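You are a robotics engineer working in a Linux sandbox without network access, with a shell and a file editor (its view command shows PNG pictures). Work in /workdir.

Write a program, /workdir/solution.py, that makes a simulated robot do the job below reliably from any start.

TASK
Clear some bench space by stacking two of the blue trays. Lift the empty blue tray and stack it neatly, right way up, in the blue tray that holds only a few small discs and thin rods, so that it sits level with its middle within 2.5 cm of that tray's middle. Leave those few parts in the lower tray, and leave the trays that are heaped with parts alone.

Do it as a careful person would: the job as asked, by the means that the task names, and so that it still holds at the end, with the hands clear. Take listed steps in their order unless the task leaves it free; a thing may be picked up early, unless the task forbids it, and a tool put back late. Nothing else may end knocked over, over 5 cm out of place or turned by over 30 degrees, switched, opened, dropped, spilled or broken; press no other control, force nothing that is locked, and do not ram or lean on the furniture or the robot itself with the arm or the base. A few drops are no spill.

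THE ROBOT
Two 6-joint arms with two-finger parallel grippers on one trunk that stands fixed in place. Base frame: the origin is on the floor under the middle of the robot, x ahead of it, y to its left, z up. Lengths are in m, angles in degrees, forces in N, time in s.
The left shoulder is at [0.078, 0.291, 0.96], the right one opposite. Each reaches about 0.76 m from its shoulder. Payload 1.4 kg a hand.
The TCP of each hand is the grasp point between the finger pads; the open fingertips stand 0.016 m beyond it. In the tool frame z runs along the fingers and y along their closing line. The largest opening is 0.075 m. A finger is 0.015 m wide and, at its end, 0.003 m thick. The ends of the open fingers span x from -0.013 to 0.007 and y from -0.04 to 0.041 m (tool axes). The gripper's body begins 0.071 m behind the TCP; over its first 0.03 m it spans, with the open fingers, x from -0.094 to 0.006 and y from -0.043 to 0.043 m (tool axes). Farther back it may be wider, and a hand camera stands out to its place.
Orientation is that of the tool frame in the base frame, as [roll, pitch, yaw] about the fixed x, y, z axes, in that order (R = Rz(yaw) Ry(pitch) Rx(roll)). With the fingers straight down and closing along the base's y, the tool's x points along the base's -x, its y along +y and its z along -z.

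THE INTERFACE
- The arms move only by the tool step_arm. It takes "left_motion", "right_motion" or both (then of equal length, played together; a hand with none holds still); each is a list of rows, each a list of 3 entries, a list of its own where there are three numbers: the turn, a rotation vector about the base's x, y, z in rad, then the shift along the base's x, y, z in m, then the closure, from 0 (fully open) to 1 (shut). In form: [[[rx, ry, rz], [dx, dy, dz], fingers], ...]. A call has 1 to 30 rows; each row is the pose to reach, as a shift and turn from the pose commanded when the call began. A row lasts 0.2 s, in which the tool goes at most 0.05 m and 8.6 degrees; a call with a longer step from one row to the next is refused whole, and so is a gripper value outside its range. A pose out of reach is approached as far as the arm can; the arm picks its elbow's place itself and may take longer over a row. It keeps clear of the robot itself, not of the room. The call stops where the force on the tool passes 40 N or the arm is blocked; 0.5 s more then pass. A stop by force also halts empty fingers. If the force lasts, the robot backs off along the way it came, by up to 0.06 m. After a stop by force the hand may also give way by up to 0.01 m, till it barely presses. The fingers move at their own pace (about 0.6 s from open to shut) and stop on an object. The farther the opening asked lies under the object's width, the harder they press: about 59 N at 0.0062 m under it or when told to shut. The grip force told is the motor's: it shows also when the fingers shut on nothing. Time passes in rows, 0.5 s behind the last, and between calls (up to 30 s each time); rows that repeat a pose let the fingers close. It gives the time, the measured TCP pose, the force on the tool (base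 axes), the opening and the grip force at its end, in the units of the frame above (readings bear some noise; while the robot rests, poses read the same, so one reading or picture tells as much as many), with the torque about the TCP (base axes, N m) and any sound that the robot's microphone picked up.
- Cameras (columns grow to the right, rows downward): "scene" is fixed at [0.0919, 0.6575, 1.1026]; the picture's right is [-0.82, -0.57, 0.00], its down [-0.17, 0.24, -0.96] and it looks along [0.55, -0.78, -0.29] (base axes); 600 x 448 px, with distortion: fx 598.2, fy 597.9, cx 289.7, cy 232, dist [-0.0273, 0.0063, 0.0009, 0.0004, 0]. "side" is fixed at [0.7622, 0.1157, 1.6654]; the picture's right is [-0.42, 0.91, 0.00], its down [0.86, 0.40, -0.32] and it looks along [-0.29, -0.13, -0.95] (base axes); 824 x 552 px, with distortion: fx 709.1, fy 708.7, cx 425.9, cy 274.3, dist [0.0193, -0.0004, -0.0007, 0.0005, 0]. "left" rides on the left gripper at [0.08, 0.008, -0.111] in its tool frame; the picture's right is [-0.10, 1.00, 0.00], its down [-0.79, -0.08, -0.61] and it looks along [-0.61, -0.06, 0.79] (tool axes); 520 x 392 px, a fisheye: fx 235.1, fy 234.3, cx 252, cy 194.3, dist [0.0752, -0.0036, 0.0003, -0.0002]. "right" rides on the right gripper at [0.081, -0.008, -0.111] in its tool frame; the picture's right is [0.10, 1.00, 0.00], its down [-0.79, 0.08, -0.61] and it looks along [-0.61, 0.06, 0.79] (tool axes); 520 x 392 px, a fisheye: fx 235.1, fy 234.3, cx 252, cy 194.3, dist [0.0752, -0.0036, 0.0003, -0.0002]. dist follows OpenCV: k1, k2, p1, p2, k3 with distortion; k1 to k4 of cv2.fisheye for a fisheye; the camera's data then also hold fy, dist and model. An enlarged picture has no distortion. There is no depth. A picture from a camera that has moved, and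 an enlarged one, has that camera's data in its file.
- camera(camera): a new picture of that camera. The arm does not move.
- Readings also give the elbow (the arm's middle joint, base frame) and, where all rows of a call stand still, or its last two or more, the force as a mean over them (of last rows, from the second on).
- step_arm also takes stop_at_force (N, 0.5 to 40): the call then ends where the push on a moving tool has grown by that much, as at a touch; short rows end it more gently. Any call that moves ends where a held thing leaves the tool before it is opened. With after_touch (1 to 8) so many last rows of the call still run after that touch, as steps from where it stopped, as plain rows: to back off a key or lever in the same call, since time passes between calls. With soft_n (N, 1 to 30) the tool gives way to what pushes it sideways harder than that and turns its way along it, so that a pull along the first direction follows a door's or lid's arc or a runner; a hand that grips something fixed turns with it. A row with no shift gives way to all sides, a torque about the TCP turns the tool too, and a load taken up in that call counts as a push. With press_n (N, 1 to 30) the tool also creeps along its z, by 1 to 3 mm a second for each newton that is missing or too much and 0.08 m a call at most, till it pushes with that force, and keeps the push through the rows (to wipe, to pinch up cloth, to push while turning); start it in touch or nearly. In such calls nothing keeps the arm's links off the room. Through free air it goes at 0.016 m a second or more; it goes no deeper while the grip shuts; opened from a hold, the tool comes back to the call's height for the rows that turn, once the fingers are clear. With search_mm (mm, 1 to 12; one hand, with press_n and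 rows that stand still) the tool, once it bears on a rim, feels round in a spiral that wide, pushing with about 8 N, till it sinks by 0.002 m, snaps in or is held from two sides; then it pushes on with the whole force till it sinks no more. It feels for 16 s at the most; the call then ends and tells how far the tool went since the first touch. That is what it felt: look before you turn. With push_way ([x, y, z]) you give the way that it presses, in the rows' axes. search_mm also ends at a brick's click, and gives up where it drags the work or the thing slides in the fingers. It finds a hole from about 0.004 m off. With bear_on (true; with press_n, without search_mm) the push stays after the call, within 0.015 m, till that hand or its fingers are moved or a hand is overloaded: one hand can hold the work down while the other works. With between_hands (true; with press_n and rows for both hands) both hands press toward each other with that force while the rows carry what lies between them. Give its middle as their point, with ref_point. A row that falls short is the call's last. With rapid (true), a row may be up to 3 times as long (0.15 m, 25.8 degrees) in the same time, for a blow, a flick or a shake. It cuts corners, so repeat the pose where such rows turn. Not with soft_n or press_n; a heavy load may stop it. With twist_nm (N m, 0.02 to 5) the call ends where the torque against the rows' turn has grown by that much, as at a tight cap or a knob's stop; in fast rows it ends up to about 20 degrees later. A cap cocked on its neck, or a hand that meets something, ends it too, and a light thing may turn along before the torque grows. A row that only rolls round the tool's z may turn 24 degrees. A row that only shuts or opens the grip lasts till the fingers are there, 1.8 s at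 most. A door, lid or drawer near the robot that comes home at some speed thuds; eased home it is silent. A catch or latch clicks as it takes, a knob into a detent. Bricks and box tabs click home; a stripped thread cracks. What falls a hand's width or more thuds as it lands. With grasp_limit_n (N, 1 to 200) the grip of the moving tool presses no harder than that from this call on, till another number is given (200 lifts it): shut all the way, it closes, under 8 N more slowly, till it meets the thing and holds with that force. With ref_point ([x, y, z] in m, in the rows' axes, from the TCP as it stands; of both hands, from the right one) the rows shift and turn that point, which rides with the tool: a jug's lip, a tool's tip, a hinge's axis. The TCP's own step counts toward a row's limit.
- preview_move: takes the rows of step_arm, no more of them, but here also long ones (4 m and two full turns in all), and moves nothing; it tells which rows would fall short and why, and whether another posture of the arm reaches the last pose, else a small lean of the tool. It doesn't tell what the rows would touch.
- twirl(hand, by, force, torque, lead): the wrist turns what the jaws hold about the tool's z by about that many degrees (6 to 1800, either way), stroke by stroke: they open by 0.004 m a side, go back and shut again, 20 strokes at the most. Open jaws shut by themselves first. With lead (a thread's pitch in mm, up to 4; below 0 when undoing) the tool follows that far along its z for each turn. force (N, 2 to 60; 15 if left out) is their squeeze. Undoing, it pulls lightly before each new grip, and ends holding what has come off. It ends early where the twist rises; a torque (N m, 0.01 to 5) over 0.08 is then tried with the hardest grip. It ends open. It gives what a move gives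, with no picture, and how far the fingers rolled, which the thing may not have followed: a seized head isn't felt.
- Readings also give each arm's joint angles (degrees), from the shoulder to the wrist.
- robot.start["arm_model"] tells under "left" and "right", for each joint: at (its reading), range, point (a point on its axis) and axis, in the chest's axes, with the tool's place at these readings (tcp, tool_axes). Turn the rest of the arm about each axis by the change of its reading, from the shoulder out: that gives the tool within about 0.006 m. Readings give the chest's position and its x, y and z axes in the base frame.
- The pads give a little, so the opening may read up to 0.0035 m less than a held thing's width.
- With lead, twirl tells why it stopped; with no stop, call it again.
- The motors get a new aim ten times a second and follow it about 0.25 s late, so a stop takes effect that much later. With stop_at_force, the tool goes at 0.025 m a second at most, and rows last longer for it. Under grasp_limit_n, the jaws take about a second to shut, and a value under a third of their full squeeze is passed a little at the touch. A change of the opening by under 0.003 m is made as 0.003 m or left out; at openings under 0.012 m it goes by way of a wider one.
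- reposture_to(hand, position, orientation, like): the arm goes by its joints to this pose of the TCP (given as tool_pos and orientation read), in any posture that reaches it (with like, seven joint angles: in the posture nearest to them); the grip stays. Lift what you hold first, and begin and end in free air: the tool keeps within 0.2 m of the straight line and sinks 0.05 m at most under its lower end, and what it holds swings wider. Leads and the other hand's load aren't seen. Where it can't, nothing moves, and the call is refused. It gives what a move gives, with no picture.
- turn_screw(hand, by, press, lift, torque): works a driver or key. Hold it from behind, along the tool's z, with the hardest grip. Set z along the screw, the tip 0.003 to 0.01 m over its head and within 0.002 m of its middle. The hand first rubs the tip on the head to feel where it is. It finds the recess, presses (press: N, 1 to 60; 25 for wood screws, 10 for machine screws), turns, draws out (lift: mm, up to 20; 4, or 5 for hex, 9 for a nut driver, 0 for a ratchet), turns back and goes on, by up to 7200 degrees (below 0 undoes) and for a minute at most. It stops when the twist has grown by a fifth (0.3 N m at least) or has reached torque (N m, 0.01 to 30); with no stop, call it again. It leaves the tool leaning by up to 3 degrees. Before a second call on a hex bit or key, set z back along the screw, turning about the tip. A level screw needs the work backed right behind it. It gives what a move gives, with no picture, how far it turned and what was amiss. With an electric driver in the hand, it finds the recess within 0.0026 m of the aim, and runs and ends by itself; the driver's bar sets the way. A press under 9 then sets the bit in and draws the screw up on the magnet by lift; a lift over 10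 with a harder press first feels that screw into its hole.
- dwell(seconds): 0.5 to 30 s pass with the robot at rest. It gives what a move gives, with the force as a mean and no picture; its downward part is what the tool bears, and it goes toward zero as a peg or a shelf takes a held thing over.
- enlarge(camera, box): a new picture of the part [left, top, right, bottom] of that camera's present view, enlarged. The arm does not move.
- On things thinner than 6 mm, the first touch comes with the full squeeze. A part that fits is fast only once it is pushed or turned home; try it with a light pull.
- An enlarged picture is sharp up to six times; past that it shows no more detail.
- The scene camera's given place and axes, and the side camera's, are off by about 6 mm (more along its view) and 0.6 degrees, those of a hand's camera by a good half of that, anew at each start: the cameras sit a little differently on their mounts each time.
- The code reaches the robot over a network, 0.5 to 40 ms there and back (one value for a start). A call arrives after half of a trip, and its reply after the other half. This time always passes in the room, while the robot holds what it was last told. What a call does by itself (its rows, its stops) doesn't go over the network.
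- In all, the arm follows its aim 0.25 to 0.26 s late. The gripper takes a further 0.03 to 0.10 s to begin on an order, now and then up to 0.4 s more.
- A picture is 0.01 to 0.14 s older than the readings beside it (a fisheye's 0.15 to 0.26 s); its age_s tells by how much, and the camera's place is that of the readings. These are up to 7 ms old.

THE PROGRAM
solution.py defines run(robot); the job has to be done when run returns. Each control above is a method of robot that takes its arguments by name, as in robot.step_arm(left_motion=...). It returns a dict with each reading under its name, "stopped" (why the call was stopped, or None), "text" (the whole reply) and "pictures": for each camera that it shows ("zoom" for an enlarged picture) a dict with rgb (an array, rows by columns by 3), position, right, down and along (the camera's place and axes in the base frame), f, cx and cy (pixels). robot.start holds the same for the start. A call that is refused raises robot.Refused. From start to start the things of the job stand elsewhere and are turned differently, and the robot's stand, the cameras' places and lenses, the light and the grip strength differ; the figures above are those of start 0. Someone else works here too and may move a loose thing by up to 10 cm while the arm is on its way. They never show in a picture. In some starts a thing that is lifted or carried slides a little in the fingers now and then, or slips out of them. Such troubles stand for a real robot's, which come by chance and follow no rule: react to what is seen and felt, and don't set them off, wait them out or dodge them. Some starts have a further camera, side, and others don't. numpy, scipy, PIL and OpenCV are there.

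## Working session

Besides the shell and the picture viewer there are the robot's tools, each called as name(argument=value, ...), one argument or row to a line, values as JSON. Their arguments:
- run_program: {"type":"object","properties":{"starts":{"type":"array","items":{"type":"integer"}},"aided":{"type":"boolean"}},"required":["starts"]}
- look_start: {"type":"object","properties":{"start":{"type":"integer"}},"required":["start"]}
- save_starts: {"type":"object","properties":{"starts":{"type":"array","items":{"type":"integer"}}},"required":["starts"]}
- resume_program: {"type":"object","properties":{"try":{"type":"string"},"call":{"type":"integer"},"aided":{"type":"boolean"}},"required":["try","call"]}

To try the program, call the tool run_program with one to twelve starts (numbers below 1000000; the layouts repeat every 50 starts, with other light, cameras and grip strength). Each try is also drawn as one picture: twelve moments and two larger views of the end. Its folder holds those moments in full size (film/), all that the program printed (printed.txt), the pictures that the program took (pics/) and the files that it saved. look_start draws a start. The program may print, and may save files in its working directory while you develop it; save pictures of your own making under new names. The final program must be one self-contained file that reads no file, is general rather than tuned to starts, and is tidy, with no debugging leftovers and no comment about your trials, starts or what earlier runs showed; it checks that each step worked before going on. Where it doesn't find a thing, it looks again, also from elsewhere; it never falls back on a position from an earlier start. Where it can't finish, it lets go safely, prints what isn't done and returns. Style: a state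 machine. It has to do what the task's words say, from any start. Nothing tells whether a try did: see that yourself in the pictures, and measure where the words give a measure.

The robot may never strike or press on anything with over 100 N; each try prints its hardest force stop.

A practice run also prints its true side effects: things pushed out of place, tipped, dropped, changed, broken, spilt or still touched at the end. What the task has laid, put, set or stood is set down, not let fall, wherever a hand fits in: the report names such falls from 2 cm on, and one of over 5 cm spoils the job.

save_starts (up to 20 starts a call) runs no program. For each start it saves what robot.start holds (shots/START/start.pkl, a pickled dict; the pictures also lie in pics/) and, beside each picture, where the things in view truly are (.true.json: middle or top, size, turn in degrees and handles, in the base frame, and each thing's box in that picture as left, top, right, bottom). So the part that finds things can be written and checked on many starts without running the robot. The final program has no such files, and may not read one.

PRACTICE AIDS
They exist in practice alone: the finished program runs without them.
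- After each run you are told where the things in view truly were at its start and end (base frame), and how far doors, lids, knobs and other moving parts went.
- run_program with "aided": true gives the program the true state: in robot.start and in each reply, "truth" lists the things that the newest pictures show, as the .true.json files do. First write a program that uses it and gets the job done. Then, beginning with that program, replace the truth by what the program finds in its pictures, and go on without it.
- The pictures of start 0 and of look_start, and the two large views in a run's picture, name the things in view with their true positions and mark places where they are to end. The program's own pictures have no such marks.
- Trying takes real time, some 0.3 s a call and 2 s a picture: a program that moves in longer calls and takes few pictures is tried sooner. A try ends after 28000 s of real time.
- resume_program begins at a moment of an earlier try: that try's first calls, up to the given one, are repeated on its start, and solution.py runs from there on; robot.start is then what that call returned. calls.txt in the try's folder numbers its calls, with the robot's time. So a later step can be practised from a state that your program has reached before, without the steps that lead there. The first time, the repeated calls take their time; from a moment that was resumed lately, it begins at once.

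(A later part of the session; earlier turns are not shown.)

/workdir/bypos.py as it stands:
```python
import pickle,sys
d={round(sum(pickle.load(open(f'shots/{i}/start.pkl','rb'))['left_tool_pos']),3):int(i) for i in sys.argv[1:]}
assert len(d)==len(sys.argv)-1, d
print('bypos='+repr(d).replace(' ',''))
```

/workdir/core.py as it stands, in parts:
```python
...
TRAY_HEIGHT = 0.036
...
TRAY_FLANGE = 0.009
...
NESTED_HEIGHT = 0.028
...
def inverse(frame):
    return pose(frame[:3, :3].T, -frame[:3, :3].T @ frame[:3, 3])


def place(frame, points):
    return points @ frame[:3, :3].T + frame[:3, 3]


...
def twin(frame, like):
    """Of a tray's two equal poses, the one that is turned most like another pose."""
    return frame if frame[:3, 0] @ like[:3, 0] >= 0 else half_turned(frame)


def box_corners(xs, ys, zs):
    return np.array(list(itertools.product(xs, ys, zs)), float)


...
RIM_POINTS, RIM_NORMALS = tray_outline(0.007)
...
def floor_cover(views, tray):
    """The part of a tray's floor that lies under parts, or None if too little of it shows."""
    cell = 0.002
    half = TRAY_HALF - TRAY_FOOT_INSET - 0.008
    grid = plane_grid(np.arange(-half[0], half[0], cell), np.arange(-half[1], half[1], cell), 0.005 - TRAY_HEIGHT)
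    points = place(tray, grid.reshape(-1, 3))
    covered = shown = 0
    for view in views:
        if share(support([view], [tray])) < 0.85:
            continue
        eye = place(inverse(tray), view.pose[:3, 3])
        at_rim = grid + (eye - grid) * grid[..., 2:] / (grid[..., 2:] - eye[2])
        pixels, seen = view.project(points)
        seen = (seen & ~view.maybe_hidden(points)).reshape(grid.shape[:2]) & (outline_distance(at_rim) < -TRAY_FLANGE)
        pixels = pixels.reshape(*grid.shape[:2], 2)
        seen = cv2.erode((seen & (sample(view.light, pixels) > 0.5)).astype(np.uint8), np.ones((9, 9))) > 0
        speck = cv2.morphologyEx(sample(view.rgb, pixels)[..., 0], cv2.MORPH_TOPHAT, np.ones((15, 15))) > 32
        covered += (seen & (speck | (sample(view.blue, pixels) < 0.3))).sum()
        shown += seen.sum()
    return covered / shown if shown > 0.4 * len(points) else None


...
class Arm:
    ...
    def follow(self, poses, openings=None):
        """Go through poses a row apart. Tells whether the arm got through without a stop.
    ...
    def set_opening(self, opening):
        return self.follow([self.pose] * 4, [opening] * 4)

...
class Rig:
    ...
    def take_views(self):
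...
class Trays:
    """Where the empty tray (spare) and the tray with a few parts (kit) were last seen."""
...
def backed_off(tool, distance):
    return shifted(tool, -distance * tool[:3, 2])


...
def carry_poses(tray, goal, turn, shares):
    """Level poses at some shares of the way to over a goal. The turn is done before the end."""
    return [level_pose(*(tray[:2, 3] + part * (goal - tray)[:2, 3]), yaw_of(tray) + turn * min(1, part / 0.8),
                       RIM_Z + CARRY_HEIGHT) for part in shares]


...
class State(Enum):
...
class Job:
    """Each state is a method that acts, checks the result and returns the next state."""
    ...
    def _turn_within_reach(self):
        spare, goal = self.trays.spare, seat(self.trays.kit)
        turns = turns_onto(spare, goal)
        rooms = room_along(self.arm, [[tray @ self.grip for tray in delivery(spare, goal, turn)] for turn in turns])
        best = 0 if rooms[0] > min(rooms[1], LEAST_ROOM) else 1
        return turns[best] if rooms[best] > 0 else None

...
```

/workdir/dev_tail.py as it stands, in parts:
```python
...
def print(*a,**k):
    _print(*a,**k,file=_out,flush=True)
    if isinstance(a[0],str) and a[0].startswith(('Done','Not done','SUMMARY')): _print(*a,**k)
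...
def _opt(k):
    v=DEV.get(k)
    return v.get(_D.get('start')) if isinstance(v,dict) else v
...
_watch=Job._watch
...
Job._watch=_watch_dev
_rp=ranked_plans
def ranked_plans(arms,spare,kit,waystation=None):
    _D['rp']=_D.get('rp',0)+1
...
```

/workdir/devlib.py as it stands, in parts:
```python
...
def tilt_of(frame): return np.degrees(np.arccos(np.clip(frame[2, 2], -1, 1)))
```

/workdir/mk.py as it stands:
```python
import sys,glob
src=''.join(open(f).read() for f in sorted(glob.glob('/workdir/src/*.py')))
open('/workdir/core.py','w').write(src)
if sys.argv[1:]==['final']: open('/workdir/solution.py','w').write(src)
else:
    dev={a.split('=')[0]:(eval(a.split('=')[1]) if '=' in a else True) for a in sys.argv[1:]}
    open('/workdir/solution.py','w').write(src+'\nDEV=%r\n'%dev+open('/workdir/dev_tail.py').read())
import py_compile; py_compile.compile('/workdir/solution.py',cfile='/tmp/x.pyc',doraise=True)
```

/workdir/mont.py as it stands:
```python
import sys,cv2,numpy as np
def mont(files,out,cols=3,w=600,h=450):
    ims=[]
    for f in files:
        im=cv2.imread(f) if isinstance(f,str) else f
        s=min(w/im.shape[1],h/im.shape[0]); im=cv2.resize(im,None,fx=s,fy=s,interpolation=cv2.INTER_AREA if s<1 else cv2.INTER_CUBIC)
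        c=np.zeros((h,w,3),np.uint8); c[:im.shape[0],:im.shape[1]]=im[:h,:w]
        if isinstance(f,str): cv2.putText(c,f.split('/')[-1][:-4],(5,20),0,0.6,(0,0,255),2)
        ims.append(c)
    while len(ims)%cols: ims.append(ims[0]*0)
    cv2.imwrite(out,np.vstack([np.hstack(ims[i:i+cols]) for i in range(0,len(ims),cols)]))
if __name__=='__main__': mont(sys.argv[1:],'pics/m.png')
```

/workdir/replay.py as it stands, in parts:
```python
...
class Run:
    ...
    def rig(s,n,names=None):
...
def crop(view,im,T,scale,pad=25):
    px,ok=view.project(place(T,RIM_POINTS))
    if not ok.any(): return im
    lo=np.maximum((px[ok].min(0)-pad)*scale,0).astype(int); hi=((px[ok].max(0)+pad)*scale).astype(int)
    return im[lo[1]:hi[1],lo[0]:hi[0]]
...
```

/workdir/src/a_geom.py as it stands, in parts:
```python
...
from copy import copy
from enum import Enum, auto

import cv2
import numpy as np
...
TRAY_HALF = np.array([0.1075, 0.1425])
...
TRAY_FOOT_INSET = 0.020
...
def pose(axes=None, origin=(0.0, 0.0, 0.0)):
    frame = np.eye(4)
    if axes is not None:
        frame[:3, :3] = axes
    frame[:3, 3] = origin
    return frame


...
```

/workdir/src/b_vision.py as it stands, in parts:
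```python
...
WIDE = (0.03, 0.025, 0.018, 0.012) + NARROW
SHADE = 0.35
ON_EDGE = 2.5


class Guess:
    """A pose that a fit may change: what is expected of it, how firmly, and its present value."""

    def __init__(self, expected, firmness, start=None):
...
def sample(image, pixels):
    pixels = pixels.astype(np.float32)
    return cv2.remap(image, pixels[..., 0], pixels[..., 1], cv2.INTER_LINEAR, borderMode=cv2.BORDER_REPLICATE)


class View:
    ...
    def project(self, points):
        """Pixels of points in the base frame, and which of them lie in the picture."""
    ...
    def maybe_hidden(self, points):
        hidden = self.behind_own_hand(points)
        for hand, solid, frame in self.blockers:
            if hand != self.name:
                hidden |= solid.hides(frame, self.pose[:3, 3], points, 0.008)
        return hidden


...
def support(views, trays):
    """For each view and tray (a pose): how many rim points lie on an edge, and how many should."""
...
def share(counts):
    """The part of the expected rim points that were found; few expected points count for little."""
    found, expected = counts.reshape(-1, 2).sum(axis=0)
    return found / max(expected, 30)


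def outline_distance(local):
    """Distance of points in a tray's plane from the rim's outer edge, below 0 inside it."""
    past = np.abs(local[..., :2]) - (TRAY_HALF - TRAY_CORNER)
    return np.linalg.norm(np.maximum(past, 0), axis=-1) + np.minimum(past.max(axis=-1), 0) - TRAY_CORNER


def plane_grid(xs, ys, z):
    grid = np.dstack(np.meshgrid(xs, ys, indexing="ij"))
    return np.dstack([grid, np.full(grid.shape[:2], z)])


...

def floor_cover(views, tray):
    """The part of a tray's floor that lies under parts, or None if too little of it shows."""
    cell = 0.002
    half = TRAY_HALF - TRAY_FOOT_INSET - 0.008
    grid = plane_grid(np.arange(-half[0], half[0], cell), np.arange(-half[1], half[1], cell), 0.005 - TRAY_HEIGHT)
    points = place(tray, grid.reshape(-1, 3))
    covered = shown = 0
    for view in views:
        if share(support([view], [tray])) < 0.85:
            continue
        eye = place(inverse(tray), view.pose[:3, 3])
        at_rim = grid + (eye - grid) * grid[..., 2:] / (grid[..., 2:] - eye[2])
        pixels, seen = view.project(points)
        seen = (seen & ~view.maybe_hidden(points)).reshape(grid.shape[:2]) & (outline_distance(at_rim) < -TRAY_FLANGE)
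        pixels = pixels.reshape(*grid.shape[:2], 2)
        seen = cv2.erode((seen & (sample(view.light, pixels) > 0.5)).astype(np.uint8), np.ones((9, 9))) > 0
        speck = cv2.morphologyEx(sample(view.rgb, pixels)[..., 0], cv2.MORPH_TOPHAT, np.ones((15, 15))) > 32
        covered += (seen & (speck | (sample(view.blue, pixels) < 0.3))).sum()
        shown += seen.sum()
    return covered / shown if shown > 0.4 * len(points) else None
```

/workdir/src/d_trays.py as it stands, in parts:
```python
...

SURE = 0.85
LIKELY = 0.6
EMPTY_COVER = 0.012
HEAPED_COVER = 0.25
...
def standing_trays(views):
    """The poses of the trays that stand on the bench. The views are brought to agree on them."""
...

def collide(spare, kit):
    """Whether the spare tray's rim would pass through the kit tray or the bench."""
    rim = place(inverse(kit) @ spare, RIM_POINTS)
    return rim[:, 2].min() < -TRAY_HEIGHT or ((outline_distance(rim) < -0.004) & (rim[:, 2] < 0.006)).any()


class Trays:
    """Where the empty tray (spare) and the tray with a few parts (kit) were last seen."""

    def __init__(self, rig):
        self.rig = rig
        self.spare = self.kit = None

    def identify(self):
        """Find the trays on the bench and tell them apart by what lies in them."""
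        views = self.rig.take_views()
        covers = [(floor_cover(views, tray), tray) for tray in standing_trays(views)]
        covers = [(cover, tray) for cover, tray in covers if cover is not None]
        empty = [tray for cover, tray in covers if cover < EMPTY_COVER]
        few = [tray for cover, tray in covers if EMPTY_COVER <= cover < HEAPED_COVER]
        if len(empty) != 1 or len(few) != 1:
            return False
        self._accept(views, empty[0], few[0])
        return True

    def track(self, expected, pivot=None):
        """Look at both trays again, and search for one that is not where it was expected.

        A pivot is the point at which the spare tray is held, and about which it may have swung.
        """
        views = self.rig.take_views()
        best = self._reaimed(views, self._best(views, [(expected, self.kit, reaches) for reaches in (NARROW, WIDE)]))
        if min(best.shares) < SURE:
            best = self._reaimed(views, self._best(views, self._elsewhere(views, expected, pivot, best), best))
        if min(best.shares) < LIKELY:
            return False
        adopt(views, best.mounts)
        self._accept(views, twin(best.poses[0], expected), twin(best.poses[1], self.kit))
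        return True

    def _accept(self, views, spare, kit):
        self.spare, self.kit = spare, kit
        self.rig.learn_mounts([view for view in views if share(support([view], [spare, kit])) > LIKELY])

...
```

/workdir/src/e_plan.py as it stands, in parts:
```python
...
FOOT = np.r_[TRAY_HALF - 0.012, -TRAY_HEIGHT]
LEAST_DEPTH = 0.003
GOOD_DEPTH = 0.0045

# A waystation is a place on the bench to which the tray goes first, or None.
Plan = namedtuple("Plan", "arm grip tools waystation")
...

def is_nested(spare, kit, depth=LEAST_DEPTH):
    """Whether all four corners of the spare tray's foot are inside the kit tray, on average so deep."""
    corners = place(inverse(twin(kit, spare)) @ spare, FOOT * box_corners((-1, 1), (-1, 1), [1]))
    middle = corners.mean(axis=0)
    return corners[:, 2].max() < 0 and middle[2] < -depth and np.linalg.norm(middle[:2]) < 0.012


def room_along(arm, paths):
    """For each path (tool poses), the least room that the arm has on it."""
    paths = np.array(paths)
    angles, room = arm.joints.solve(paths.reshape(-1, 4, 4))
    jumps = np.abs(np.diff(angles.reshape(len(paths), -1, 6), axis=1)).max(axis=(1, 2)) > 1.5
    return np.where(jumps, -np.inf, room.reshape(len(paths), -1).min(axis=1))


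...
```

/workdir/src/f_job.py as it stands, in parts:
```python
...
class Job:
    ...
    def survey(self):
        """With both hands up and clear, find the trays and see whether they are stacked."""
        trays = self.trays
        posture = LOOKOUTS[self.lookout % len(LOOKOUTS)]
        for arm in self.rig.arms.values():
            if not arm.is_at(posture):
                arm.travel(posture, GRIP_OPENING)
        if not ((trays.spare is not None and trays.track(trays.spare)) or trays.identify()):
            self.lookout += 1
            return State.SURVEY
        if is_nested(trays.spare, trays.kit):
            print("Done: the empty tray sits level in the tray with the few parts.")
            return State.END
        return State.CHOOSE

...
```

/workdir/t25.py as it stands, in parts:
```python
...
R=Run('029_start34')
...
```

```bash
cd /workdir && python - <<'EOF'
p='src/b_vision.py'; s=open(p).read()
s=s.replace('''def floor_cover(views, tray):
''','''def floor_cover(views, tray, others):
''')
s=s.replace('''        if share(support([view], [tray])) < 0.85:
            continue''','''        if share(support([view], [tray, *others])[:, 0]) < SURE:
            continue''')
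s=s.replace('''SHADE = 0.35
ON_EDGE = 2.5
''','''SHADE = 0.35
ON_EDGE = 2.5

# Parts of a rim that have to lie on edges.
SURE = 0.85
LIKELY = 0.6
''')
open(p,'w').write(s)

p='src/d_trays.py'; s=open(p).read()
s=s.replace('''SURE = 0.85
LIKELY = 0.6
''','')
old=s[s.index('def collide('):s.index('class Trays:')]
new='''def collide(spare, kit):
    """Whether the spare tray would pass through the bench or the kit tray. Their flanges may overlap."""
    local = inverse(kit) @ spare
    rim, middle = place(local, RIM_POINTS), local[:3, 3]
    return (rim[:, 2].min() < -TRAY_HEIGHT
            or ((outline_distance(rim) < -2 * TRAY_FLANGE) & (rim[:, 2] < 0.006)).any()
            or (outline_distance(middle) < 0 and middle[2] < NESTED_HEIGHT - 0.01))


'''
s=s.replace(old,new)
old=s[s.index('    def identify(self):'):s.index('    def track(self')]
new='''    def identify(self):
        """Find the trays on the bench and tell them apart by what lies in them."""
        views = self.rig.take_views()
        trays = standing_trays(views)
        covers = [(floor_cover(views, tray, [other for other in trays if other is not tray]), tray) for tray in trays]
        covers = [(cover, tray) for cover, tray in covers if cover is not None]
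        empty = [tray for cover, tray in covers if cover < EMPTY_COVER]
        few = [tray for cover, tray in covers if EMPTY_COVER <= cover < HEAPED_COVER]
        if len(empty) != 1 or len(few) != 1:
            return False
        self._accept(views, empty[0], few[0])
        return True

    def find_again(self):
        """Track the trays, and see that no parts show in the one that is taken for the empty tray."""
        if self.spare is None or not self.track(self.spare):
            return False
        cover = floor_cover(self.views, self.spare, [self.kit])
        return cover is None or cover < EMPTY_COVER

'''
s=s.replace(old,new)
s=s.replace('''        self.spare = self.kit = None

''','''        self.spare = self.kit = None
        self.views = []

''')
s=s.replace('''        self.spare, self.kit = spare, kit
        self.rig''','''        self.spare, self.kit, self.views = spare, kit, views
        self.rig''')
open(p,'w').write(s)

p='src/f_job.py'; s=open(p).read()
s=s.replace('''        if not ((trays.spare is not None and trays.track(trays.spare)) or trays.identify()):''','''        if not (trays.find_again() or trays.identify()):''')
open(p,'w').write(s)
p='src/e_plan.py'; s=open(p).read()
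old=s[s.index('def is_nested('):s.index('def room_along(')]
new='''def is_nested(spare, kit, depth=LEAST_DEPTH):
    """Whether all four corners of the spare tray's foot are inside the kit tray, on average at least so deep."""
    corners = place(inverse(twin(kit, spare)) @ spare, FOOT * box_corners((-1, 1), (-1, 1), [1]))
    middle = corners.mean(axis=0)
    return corners[:, 2].max() < 0 and depth < -middle[2] < MOST_DEPTH and np.linalg.norm(middle[:2]) < 0.012


'''
s=s.replace(old,new).replace('GOOD_DEPTH = 0.0045\n','GOOD_DEPTH = 0.0045\nMOST_DEPTH = 0.016\n')
open(p,'w').write(s)
EOF
python t25.py; grep -n "floor_cover" t*.py full.py | head
cat > t26.py <<'EOF'
# floor cover of the tracked spare at every later survey
from replay import *
import re
for d in sorted(glob.glob('runs/02[0-9]_start*'))+sorted(glob.glob('runs/03[0-9]_start*')):
    if not os.path.exists(d+'/log.pkl') or (sys.argv[1:] and not any(a in d for a in sys.argv[1:])): continue
    txt=open(d+'/dev.txt').read().split('\n'); R=Run(d); out=[]
    for i,l in enumerate(txt[:-1]):
        m=re.match(r'\s+#(\d+) (track|identify) ok',txt[i+1])
        if l.startswith('SURVEY') and m:
            n=int(m.group(1)); e=R.log[n]; f=lambda c:'None' if c is None else '%.3f'%c
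            o=[]
            for names in (R.names,[x for x in R.names if x!='side']):
                v=R.views(n,names)
                o.append(f(floor_cover(v,e['spare'],[e['kit']]))+('/K'+f(floor_cover(v,e['kit'],[e['spare']])) if n==1 else ''))
            out.append('#%d t%.0f %s'%(n,tilt_of(e['spare']),' '.join(o)))
    print(d[5:],' | '.join(out),flush=True)
EOF
timeout 560 python t26.py
```

```text
4 0.3 track True (606 -53 788 y132.6 t1.2) (468 100 786 y132.7 t0.0) nested False
4 0.45 track True (606 -53 788 y132.6 t1.2) (468 100 786 y132.7 t0.0) nested False
identify True (607 -54 787 y132.6 t0.3) (468 100 785 y132.7 t0.0)
3 0.3 track True (606 -56 788 y132.5 t1.1) (468 99 786 y132.5 t0.0) nested False
3 0.45 track True (606 -56 788 y132.5 t1.1) (468 99 786 y132.5 t0.0) nested False
identify True (607 -58 787 y132.5 t0.3) (468 98 785 y132.5 t0.0)
t3.py:14:    print(i,[fmt(gap(T,g.pose))[[0,1,5]] for T,g in zip((S,K),gs)][0],(c[...,0]/np.maximum(c[...,1],1)).round(2).ravel(),*rel,[None if x is None else round(float(x),4) for x in [floor_cover(vs[:3],g.pose) for g in gs]])
t4.py:12:        ims.append(im); print(i,v.name,floor_cover([v],S))
020_start14 #1 t0 0.000/K0.070 0.000/K0.070 | #12 t0 0.000 0.000
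020_start19 #2 t0 0.001 0.001 | #13 t0 0.000 0.000
020_start20 #1 t0 0.000/K0.079 0.000/K0.079 | #13 t0 0.000 0.000
020_start21 #1 t0 0.000/K0.061 0.000/K0.061 | #11 t0 0.000 0.000
020_start22 #1 t0 0.000/K0.051 0.000/K0.051 | #13 t1 0.000 0.000
020_start23 #1 t0 0.000/K0.059 0.000/K0.059 | #12 t0 0.000 0.000
021_start20 #1 t0 0.000/K0.079 0.000/K0.079 | #21 t1 0.000 0.000
021_start22 #1 t0 0.000/K0.051 0.000/K0.051 | #4 t0 0.000 0.000 | #18 t1 0.000 0.000
021_start24 #1 t0 0.000/K0.091 0.000/K0.091 | #3 t0 0.000 0.000 | #19 t1 0.000 0.000
021_start25 #1 t0 0.000/K0.074 0.000/K0.074 | #7 t0 0.000 0.000 | #13 t0 0.000 0.000 | #21 t17 0.000 0.000 | #29 t15 0.000 0.000 | #43 t1 0.000 0.000
022_start15 #1 t0 0.000/K0.058 0.000/K0.060 | #7 t0 0.003 0.004 | #9 t0 0.000 0.000 | #19 t1 0.000 0.000
022_start25 #1 t0 0.000/K0.069 0.000/K0.074 | #13 t1 0.000 0.000
022_start26 #1 t0 0.000/K0.057 0.000/K0.057 | #11 t1 0.000 0.000
022_start27 #1 t0 0.000/K0.052 0.000/K0.050 | #12 t1 0.000 0.000
022_start28 #1 t0 0.000/K0.063 0.000/K0.065 | #4 t0 0.000 0.000 | #16 t0 0.000 0.000
022_start29 #1 t0 0.000/K0.070 0.000/K0.074 | #11 t1 0.000 0.000
022_start75 #1 t0 0.000/K0.053 0.000/K0.052 | #10 t0 0.000 0.000 | #21 t1 0.000 0.000
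022_start9 #1 t0 0.000/K0.063 0.000/K0.061 | #11 t0 0.000 0.000
023_start0 #1 t0 0.000/K0.068 0.000/K0.072 | #11 t1 0.000 0.001
023_start1 #1 t0 0.000/K0.071 0.000/K0.073 | #11 t1 0.000 0.000
023_start2 #1 t0 0.000/K0.066 0.000/K0.068 | #11 t1 0.000 0.000
023_start3 #1 t0 0.000/K0.065 0.000/K0.068 | #11 t0 0.000 0.000
023_start4 #1 t0 0.000/K0.055 0.000/K0.058 | #11 t0 0.000 0.000
023_start5 #1 t0 0.000/K0.069 0.000/K0.071 | #11 t1 0.000 0.000
023_start6 #1 t0 0.000/K0.063 0.000/K0.068 | #11 t0 0.000 0.000
023_start7 #1 t0 0.000/K0.068 0.000/K0.074 | #3 t0 0.001 0.001 | #14 t1 0.000 0.000
024_start0 #1 t0 0.000/K0.068 0.000/K0.073 | #8 t7 0.002 0.003 | #20 t1 0.001 0.001
024_start1 #1 t0 0.000/K0.071 0.000/K0.073 | #7 t12 0.000 0.000 | #16 t1 0.000 0.000
024_start3 #1 t0 0.000/K0.067 0.000/K0.071 | #4 t0 0.000 0.000 | #14 t7 0.000 0.000 | #21 t7 0.000 0.000 | #24 t7 0.000 0.000 | #33 t1 0.000 0.000
024_start4 #1 t0 0.000/K0.054 0.000/K0.057 | #11 t0 0.000 0.000 | #20 t0 0.000 0.000
024_start5 #1 t0 0.000/K0.069 0.000/K0.071 | #8 t0 0.000 0.000 | #18 t0 0.000 0.000
024_start6 #1 t0 0.000/K0.063 0.000/K0.067 | #2 t0 0.000 0.000 | #3 t0 0.000 0.000 | #10 t0 0.000 0.000 | #20 t1 0.000 0.000
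024_start7 #1 t0 0.000/K0.068 0.000/K0.073 | #2 t0 0.000 0.000 | #8 t0 0.000 0.000 | #18 t1 0.000 0.000
024_start8 #1 t0 0.000/K0.060 0.000/K0.060
025_start0 #1 t0 0.000/K0.069 0.000/K0.075 | #4 t0 0.000 0.000 | #12 t5 0.000 0.000 | #25 t0 0.001 0.001
025_start1 #1 t0 0.000/K0.071 0.000/K0.073 | #7 t12 0.000 0.000 | #17 t1 0.000 0.000
025_start19 #1 t0 0.008/K0.058 0.011/K0.060 | #7 t0 0.085 0.119 | #18 t0 0.000 0.000
025_start25 #1 t0 0.000/K0.068 0.000/K0.073 | #12 t1 0.000 0.000
025_start3 #1 t0 0.000/K0.066 0.000/K0.070 | #11 t8 0.000 0.000 | #20 t0 0.000 0.000
025_start4 #1 t0 0.000/K0.055 0.000/K0.059 | #12 t0 0.000 0.000 | #21 t0 0.000 0.000
025_start6 #1 t0 0.000/K0.063 0.000/K0.068 | #11 t0 0.000 0.000
025_start8 #1 t0 0.000/K0.059 0.000/K0.058 | #9 t5 0.000 0.000 | #18 t0 0.000 0.000
026_start108 #1 t0 0.000/K0.073 0.000/K0.077 | #4 t0 0.000 0.000 | #10 t0 0.000 0.000 | #26 t2 0.000 0.001
026_start110 #1 t0 0.000/K0.062 0.000/K0.063 | #13 t1 0.000 0.000
026_start111 #1 t0 0.000/K0.062 0.000/K0.063 | #16 t0 0.000 0.000
026_start112 #1 t0 0.000/K0.064 0.000/K0.071 | #12 t2 0.000 0.000
026_start113 #1 t0 0.000/K0.061 0.000/K0.065 | #4 t0 0.000 0.000 | #14 t0 0.000 0.000
026_start116 #1 t0 0.000/K0.060 0.000/K0.063 | #12 t1 0.000 0.000
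026_start117 #1 t0 0.000/K0.048 0.000/K0.041 | #12 t0 0.000 0.000
026_start118 #1 t0 0.000/K0.065 0.000/K0.069 | #14 t1 0.000 0.000
026_start152 #1 t0 0.000/K0.063 0.000/K0.062 | #11 t0 0.000 0.000
026_start164 #1 t0 0.000/K0.061 0.000/K0.064 | #11 t0 0.000 0.000
026_start171 #1 t0 0.000/K0.065 0.000/K0.070 | #13 t0 0.000 0.000
026_start177 #1 t0 0.000/K0.050 0.000/K0.044 | #3 t0 0.000 0.000 | #16 t1 0.000 0.000
029_start34 #1 t0 0.000/K0.066 0.000/K0.068 | #12 t0 0.000 0.000
```

```bash
cd /workdir && cat > t27.py <<'EOF'
from replay import *
ims=[]
for a in sys.argv[1:]:
    d,n=a.split(':'); R=Run(d); n=int(n); e=R.log[n]
    for v in R.views(n):
        im=cv2.resize(v.picture['rgb'][...,::-1].copy(),None,fx=3,fy=3,interpolation=cv2.INTER_CUBIC)
        im=crop(v,im,e['spare'],3,15).copy()
        print(a,v.name,floor_cover([v],e['spare'],[e['kit']]),floor_cover([v],e['kit'],[e['spare']]))
        ims.append(im)
mont(ims,'pics/m.png',cols=len(R.names),w=400,h=300)
EOF
python t27.py 025_start19:1 025_start19:7 022_start15:7
```

```text
025_start19:1 scene 0.0 0.051511412708204814
025_start19:1 right 0.03136792452830189 0.06887019230769231
025_start19:1 left 0.0 0.056827924066135946
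025_start19:1 side 0.0 0.05217391304347826
025_start19:7 scene 0.0 0.051665638494756326
025_start19:7 right 0.326061320754717 0.0655048076923077
025_start19:7 left 0.0 0.06099203919167177
025_start19:7 side 0.0 0.05217391304347826
022_start15:7 scene 0.010466333294569136 None
022_start15:7 right 0.0 0.07922628510863805
022_start15:7 left 0.0 0.043260869565217394
022_start15:7 side 0.0 0.05630434782608695
```

View /workdir/pics/m.png

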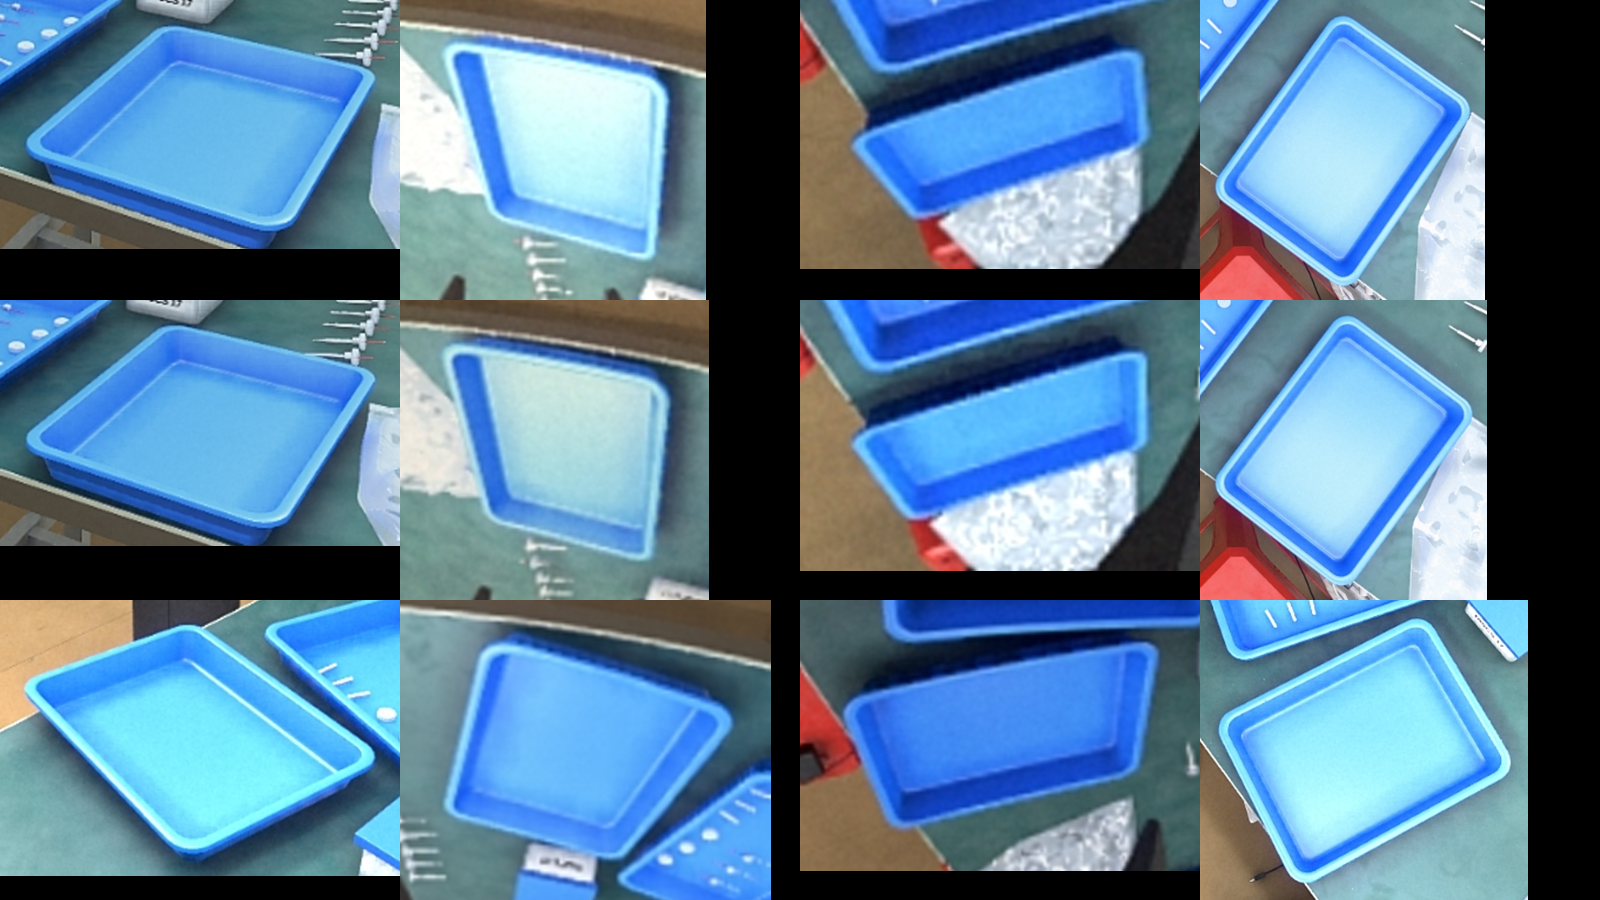

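```bash
cd /workdir && cat > t28.py <<'EOF'
from replay import *
import re,inspect
src=inspect.getsource(core.floor_cover).replace('return covered / shown if shown > 0.4 * len(points) else None','return (covered / max(shown,1), shown/len(points))').replace('def floor_cover','def fc')
exec(src)
rows=[]
for d in sorted(glob.glob('runs/0[123][0-9]_start*')):
    if not os.path.exists(d+'/log.pkl') or not os.path.exists(d+'/dev.txt') or int(d[5:8])<18: continue
    txt=open(d+'/dev.txt').read().split('\n'); R=Run(d); first=True
    for i,l in enumerate(txt[:-1]):
        m=re.match(r'\s+#(\d+) (track|identify) ok',txt[i+1])
        if l.startswith('SURVEY') and m:
            n=int(m.group(1)); e=R.log[n]
            for v in R.views(n):
                rows.append((d[5:],n,v.name,'S',*fc([v],e['spare'],[e['kit']])))
                if first: rows.append((d[5:],n,v.name,'K',*fc([v],e['kit'],[e['spare']])))
            first=False
pickle.dump(rows,open('covers.pkl','wb'))
K=np.array([r[4:] for r in rows if r[3]=='K']); S=np.array([r[4:] for r in rows if r[3]=='S'])
for lo,hi in ((0,0.001),(0.001,.2),(.2,.3),(.3,.4),(.4,.5),(.5,.6),(.6,1)):
    k=K[(K[:,1]>=lo)&(K[:,1]<hi),0]; s=S[(S[:,1]>=lo)&(S[:,1]<hi),0]
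    print(lo,hi,'K',len(k),np.sort(k)[:4],k.max() if len(k) else None,'S',len(s),np.sort(s)[-6:])
from collections import defaultdict
g=defaultdict(list)
for r in rows:
    if r[2]!='side': g[r[0],r[1],r[3]].append(r[5])
print('best shown w/o side',np.sort([max(v) for v in g.values()])[:12])
print('2nd best',np.sort([sorted(v)[-2] for v in g.values()])[:40])
EOF
timeout 570 python t28.py
```

```text
0 0.001 K 5 [0. 0. 0. 0.] 0.0 S 8 [0. 0. 0. 0. 0. 0.]
0.001 0.2 K 0 [] None S 2 [0.    0.001]
0.2 0.3 K 0 [] None S 1 [0.]
0.3 0.4 K 0 [] None S 5 [0. 0. 0. 0. 0.]
0.4 0.5 K 6 [0.032 0.042 0.057 0.057] 0.06602134524695955 S 10 [0. 0. 0. 0. 0. 0.]
0.5 0.6 K 10 [0.032 0.033 0.037 0.037] 0.18656877564240984 S 16 [0.    0.    0.    0.    0.    0.011]
0.6 1 K 148 [0.018 0.018 0.018 0.022] 0.12075187969924812 S 433 [0.031 0.033 0.033 0.067 0.092 0.326]
best shown w/o side [0.812 0.812 0.825 0.835 0.843 0.852 0.868 0.887 0.896 0.896 0.896 0.904]
2nd best [0.512 0.537 0.549 0.588 0.613 0.701 0.717 0.725 0.75  0.763 0.778 0.787 0.787 0.787 0.787 0.787 0.787 0.787 0.787 0.787 0.787 0.799 0.799 0.799 0.799 0.799 0.799 0.8   0.8   0.8   0.8   0.8   0.8
 0.8   0.8   0.8   0.8   0.8   0.8   0.8  ]
```

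```bash
cd /workdir && python - <<'EOF'
import pickle,numpy as np
from collections import defaultdict
rows=pickle.load(open('covers.pkl','rb'))
for side in (True,False):
  g=defaultdict(list)
  for r in rows:
    if (side or r[2]!='side') and r[5]>0.4: g[r[0],r[1],r[3]].append((round(float(r[4]),3),r[2]))
  for name,f in (('min',min),('lowmedian',lambda v:sorted(v)[(len(v)-1)//2]),('median',np.median)):
    K=sorted(f([x[0] for x in v]) for k,v in g.items() if k[2]=='K'); S=sorted(f([x[0] for x in v]) for k,v in g.items() if k[2]=='S')
    print(side,name,'K',K[:6],K[-1],'S',S[-5:])
for k,v in g.items():
    if (k[2]=='K' and min(v)[0]<0.033) or (k[2]=='S' and max(v)[0]>0.01): print(k,v)
EOF
```

```text
True min K [0.018, 0.018, 0.018, 0.022, 0.028, 0.031] 0.059 S [0.0, 0.0, 0.0, 0.0, 0.0]
True lowmedian K [0.042, 0.043, 0.044, 0.045, 0.046, 0.046] 0.088 S [0.0, 0.0, 0.0, 0.0, 0.0]
True median K [np.float64(0.044), np.float64(0.0465), np.float64(0.047), np.float64(0.05), np.float64(0.051000000000000004), np.float64(0.052)] 0.088 S [np.float64(0.0), np.float64(0.0), np.float64(0.0), np.float64(0.0), np.float64(0.0)]
False min K [0.018, 0.018, 0.018, 0.022, 0.028, 0.031] 0.063 S [0.0, 0.0, 0.0, 0.0, 0.0]
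False lowmedian K [0.037, 0.042, 0.043, 0.043, 0.043, 0.043] 0.089 S [0.0, 0.0, 0.0, 0.0, 0.0]
False median K [np.float64(0.040499999999999994), np.float64(0.042), np.float64(0.043), np.float64(0.045), np.float64(0.046), np.float64(0.046)] 0.089 S [np.float64(0.0), np.float64(0.0), np.float64(0.0), np.float64(0.0), np.float64(0.0005)]
('018_start19', 1, 'S') [(0.0, 'scene'), (0.033, 'right'), (0.0, 'left')]
('018_start19', 7, 'S') [(0.0, 'scene'), (0.092, 'right'), (0.0, 'left')]
('018_start9', 1, 'K') [(0.018, 'scene'), (0.098, 'right'), (0.053, 'left')]
('019_start19', 1, 'S') [(0.0, 'scene'), (0.033, 'right'), (0.0, 'left')]
('019_start19', 8, 'S') [(0.0, 'scene'), (0.067, 'right'), (0.0, 'left')]
('019_start9', 1, 'K') [(0.018, 'scene'), (0.098, 'right'), (0.054, 'left')]
('020_start21', 1, 'K') [(0.031, 'scene'), (0.092, 'right'), (0.056, 'left')]
('021_start24', 1, 'K') [(0.187, 'scene'), (0.072, 'right'), (0.032, 'left')]
('022_start26', 1, 'K') [(0.022, 'scene'), (0.094, 'right'), (0.049, 'left')]
('022_start75', 1, 'K') [(0.028, 'scene'), (0.07, 'right'), (0.052, 'left')]
('022_start9', 1, 'K') [(0.018, 'scene'), (0.098, 'right'), (0.054, 'left')]
('024_start0', 8, 'S') [(0.011, 'scene'), (0.0, 'right'), (0.0, 'left')]
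('024_start8', 1, 'K') [(0.032, 'scene'), (0.1, 'right'), (0.047, 'left')]
('025_start19', 1, 'S') [(0.0, 'scene'), (0.031, 'right'), (0.0, 'left')]
('025_start19', 7, 'S') [(0.0, 'scene'), (0.326, 'right'), (0.0, 'left')]
('025_start8', 1, 'K') [(0.032, 'scene'), (0.094, 'right'), (0.047, 'left')]
('026_start111', 1, 'K') [(0.031, 'scene'), (0.096, 'right'), (0.057, 'left')]
('026_start164', 1, 'K') [(0.032, 'scene'), (0.101, 'right'), (0.046, 'left')]
```

```bash
cd /workdir && python - <<'EOF'
p='src/b_vision.py'; s=open(p).read()
old=s[s.index('def floor_cover('):]
new='''def floor_cover(views, tray, others):
    """The part of a tray's floor that lies under parts, or None if too little of it shows.

    Glare can look like parts from one place, so the middle one of the views' findings counts.
    """
    cell = 0.002
    half = TRAY_HALF - TRAY_FOOT_INSET - 0.008
    grid = plane_grid(np.arange(-half[0], half[0], cell), np.arange(-half[1], half[1], cell), 0.005 - TRAY_HEIGHT)
    points = place(tray, grid.reshape(-1, 3))
    covers = []
    for view in views:
        eye = place(inverse(tray), view.pose[:3, 3])
        at_rim = grid + (eye - grid) * grid[..., 2:] / (grid[..., 2:] - eye[2])
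        pixels, seen = view.project(points)
        seen = (seen & ~view.maybe_hidden(points)).reshape(grid.shape[:2]) & (outline_distance(at_rim) < -TRAY_FLANGE)
        pixels = pixels.reshape(*grid.shape[:2], 2)
        seen = cv2.erode((seen & (sample(view.light, pixels) > 0.5)).astype(np.uint8), np.ones((9, 9))) > 0
        speck = cv2.morphologyEx(sample(view.rgb, pixels)[..., 0], cv2.MORPH_TOPHAT, np.ones((15, 15))) > 32
        if seen.mean() > 0.4 and share(support([view], [tray, *others])[:, 0]) > SURE:
            covers.append((speck | (sample(view.blue, pixels) < 0.3))[seen].mean())
    return median_low(covers) if covers else None
'''
open(p,'w').write(s.replace(old,new))
p='src/a_geom.py'; s=open(p).read()
open(p,'w').write(s.replace('from enum import Enum, auto\n','from enum import Enum, auto\nfrom statistics import median_low\n'))
EOF
cat > t29.py <<'EOF'
from replay import *
import re
seen=set()
fc=core.floor_cover
for d in sorted(glob.glob('runs/0[123][0-9]_start*'))[::-1]:
    if not os.path.exists(d+'/log.pkl') or not os.path.exists(d+'/dev.txt') or int(d[5:8])<18: continue
    k=d.split('start')[1]
    if k in seen: continue
    seen.add(k); R=Run(d); out=[]
    for names in ([R.names,R.names[:3]] if len(R.names)>3 else [R.names]):
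        rig=R.rig(1,names); rig.camera_offsets={}; T=Trays(rig); cs=[]
        def f(v,t,o):
            c=fc(v,t,o); cs.append('%s@%.2f'%('None' if c is None else '%.3f'%c,t[1,3])); return c
        core.floor_cover=f
        ok=T.identify(); tr=R.log[1]['truth']
        good=ok and (not tr or all(np.linalg.norm(t[:2,3]-tr[n]['centre'][:2])<0.012 for t,n in ((T.spare,'spare tray'),(T.kit,'kit tray'))))
        out.append(('' if good else 'BAD ')+' '.join(cs))
    print(k,' | '.join(out),flush=True)
EOF
timeout 570 python t29.py; python t25.py
```

```text
34 0.000@-0.11 0.060@0.10 | 0.000@-0.11 0.069@0.10
177 0.000@-0.14 0.042@0.18 | 0.000@-0.14 0.042@0.18
171 0.053@0.15 0.000@-0.04 | 0.071@0.15 0.000@-0.04
164 0.000@-0.04 0.046@0.17 | 0.000@-0.04 0.046@0.17
152 0.000@-0.11 0.049@0.22 | 0.000@-0.11 0.049@0.22
118 0.056@0.23 0.000@-0.11 | 0.081@0.23 0.000@-0.11
117 0.000@-0.08 0.044@0.22 | 0.000@-0.08 0.044@0.22
116 0.000@-0.10 0.053@0.12 | 0.000@-0.10 0.056@0.12
113 0.043@0.20 0.000@-0.05 | 0.043@0.20 0.000@-0.06
112 0.000@-0.15 0.047@0.12 | 0.000@-0.15 0.080@0.12
111 0.000@-0.09 0.057@0.22 | 0.000@-0.09 0.056@0.22
110 0.060@0.08 0.000@-0.12 | 0.064@0.08 0.000@-0.12
108 0.062@0.15 0.000@-0.13 | 0.076@0.15 0.000@-0.13
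8 0.000@-0.13 0.047@0.15 | 0.000@-0.13 0.047@0.15
6 0.000@-0.05 0.052@0.12 | 0.000@-0.05 0.058@0.12
4 0.000@-0.13 0.046@0.16 | 0.000@-0.14 0.066@0.15
3 0.057@0.15 0.000@-0.12 | 0.059@0.14 0.000@-0.12
25 0.059@0.06 0.000@-0.12 | 0.076@0.06 0.000@-0.11
19 0.052@0.07 0.000@-0.17 | 0.057@0.07 0.000@-0.17
1 0.000@-0.06 0.064@0.25 | 0.000@-0.06 0.069@0.25
0 0.063@0.18 0.000@-0.13 | 0.075@0.18 0.000@-0.12
7 0.055@0.21 0.000@-0.06 | 0.067@0.21 0.000@-0.05
5 0.000@-0.10 0.064@0.20 | 0.000@-0.10 0.081@0.20
2 0.000@-0.10 0.050@0.23 | 0.000@-0.10 0.050@0.23
9 0.054@0.20 0.000@-0.11 | 0.054@0.20 0.000@-0.12
75 0.000@-0.12 0.052@0.05 | 0.000@-0.12 0.052@0.05
29 0.058@0.19 0.000@-0.10 | 0.089@0.19 0.000@-0.10
28 BAD 0.046@0.18 0.000@-0.08 | BAD 0.046@0.18 0.000@-0.08
27 0.000@-0.14 0.055@0.19 | 0.000@-0.14 0.045@0.19
26 0.000@-0.14 0.049@0.16 | 0.000@-0.14 0.049@0.16
15 0.000@-0.11 0.056@0.23 | 0.000@-0.11 0.077@0.23
24 BAD 0.000@-0.04 0.072@0.29
22 0.000@-0.11 0.053@0.12
20 0.088@0.15 0.000@-0.13
23 0.000@-0.09 0.066@0.12
21 0.000@-0.04 0.056@0.15
14 0.000@-0.04 0.052@0.17
17 0.000@-0.08 0.046@0.22 | 0.000@-0.08 0.045@0.22
13 0.050@0.20 0.000@-0.06 | 0.052@0.20 0.000@-0.06
12 0.060@0.12 0.000@-0.15 | 0.081@0.12 0.000@-0.15
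4 0.3 track True (606 -53 788 y132.6 t1.2) (468 100 786 y132.7 t0.0) nested False
4 0.45 track True (606 -53 788 y132.6 t1.2) (468 100 786 y132.7 t0.0) nested False
identify True (607 -54 787 y132.6 t0.3) (468 100 785 y132.7 t0.0)
3 0.3 track True (606 -56 788 y132.5 t1.1) (468 99 786 y132.5 t0.0) nested False
3 0.45 track True (606 -56 788 y132.5 t1.1) (468 99 786 y132.5 t0.0) nested False
identify True (607 -58 787 y132.5 t0.3) (468 98 785 y132.5 t0.0)
```

```bash
cd /workdir && head -12 runs/022_start28/dev.txt | cut -c1-200; echo; head -12 runs/021_start24/dev.txt | cut -c1-200
```

```text
SURVEY t=0
  #1 identify ok 2.1s S(576 -78 787 y134.7 t0.0)[573 -66 786 y135 t0] K(356 183 785 y156.2 t0.0)[351 194 786 y156 t0] 0.96 0.99
    OFFSETS {'right': [-5.3, -1.1, 5.0], 'left': [-0.7, -1.1, 1.0]}
CHOOSE t=7
    right swing 0  grip [  0. 134.  -8.] z [-0.   -0.52 -0.86] err [ 5.9 -3.5 -6.2  3.8  4.4 -4.2] w 0.0332
APPROACH t=7
  #2 track ok 0.4s S(576 -78 788 y134.7 t0.0)[573 -66 786 y135 t0] K(356 183 785 y156.2 t0.0)[351 194 786 y156 t0] 1.00 1.00
GRASP t=15
  #3 track ok 0.6s S(640 -88 788 y133.8 t0.2)[637 -76 786 y134 t0] K(356 183 785 y156.2 t0.0)[351 194 786 y156 t0] 0.99 1.00
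    right swing 0  grip [  0. 134.  -8.] z [-0.   -0.52 -0.86] err [  5.7 -13.9  -2.9   2.6   5.2  -5.8] w 0.0332
SURVEY t=24
  #4 track ok 0.4s S(639 -88 788 y133.9 t0.1)[637 -76 786 y134 t0] K(356 183 785 y156.1 t0.0)[351 194 786 y156 t0] 1.00 1.00

SURVEY t=0
  #1 identify ok 1.6s S(583 -40 786 y135.0 t0.0)[574 -34 786 y135 t0] K(481 291 785 y166.8 t0.1)[471 301 786 y167 t0] 1.00 1.00
CHOOSE t=6
    left swing 0  grip [99. -4. -7.] z [-0.51  0.26 -0.82] err [ 6.8 -2.5 14.5 -3.6 -4.3  6. ] w 0.0336
APPROACH t=6
  #2 track ok 0.6s S(632 -72 787 y136.8 t0.1)[623 -66 786 y137 t0] K(482 291 785 y167.1 t0.0)[471 301 786 y167 t0] 1.00 0.98
SURVEY t=19
  #3 track ok 0.8s S(631 -71 787 y136.7 t0.1)[623 -66 786 y137 t0] K(481 291 785 y166.7 t0.0)[471 301 786 y167 t0] 1.00 1.00
CHOOSE t=24
    left swing 0  grip [100.   0.  -7.] z [-0.53  0.   -0.85] err [ 5.8 -5.7 14.1 -4.4 -5.5  5.8] w 0.0336
APPROACH t=24
  #4 track ok 0.4s S(632 -71 787 y136.7 t0.1)[623 -66 786 y137 t0] K(481 292 785 y166.7 t0.0)[471 301 786 y167 t0] 1.00 0.98
```

```bash
cd /workdir && python - <<'EOF'
p='dev_tail.py'; s=open(p).read()
s=s.replace("_rp=ranked_plans\n",'''_carry=Job.carry
def _carry_dev(self):
    if _opt('dropat') and self.visits[State.CARRY]==1:
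        sh=_opt('dropat'); print('    FORCED DROP AT',sh); turn=self._turn_within_reach()
        self.arm.follow([t@self.grip for t in carry_poses(self.trays.spare,self.trays.kit,turn,np.linspace(0,sh,20)[1:])])
        p=self.arm.pose; self.arm.follow([backed_off(p,0.02),backed_off(p,0.035),backed_off(p,0.035)],[0.03]*3); self.arm.set_opening(0.0); self._watch(); return State.SET_ASIDE
    return _carry(self)
Job.carry=_carry_dev
_rp=ranked_plans
''',1)
open(p,'w').write(s)
EOF
B=$(python bypos.py 20 21 22 23 24 2 5 9 13 16) && python mk.py $B "dropat={20:0.3,21:0.45,22:0.6,23:0.75,24:0.55,2:0.4,5:0.5,9:0.7,13:0.85,16:0.25}"
```

```text
(no output)
```

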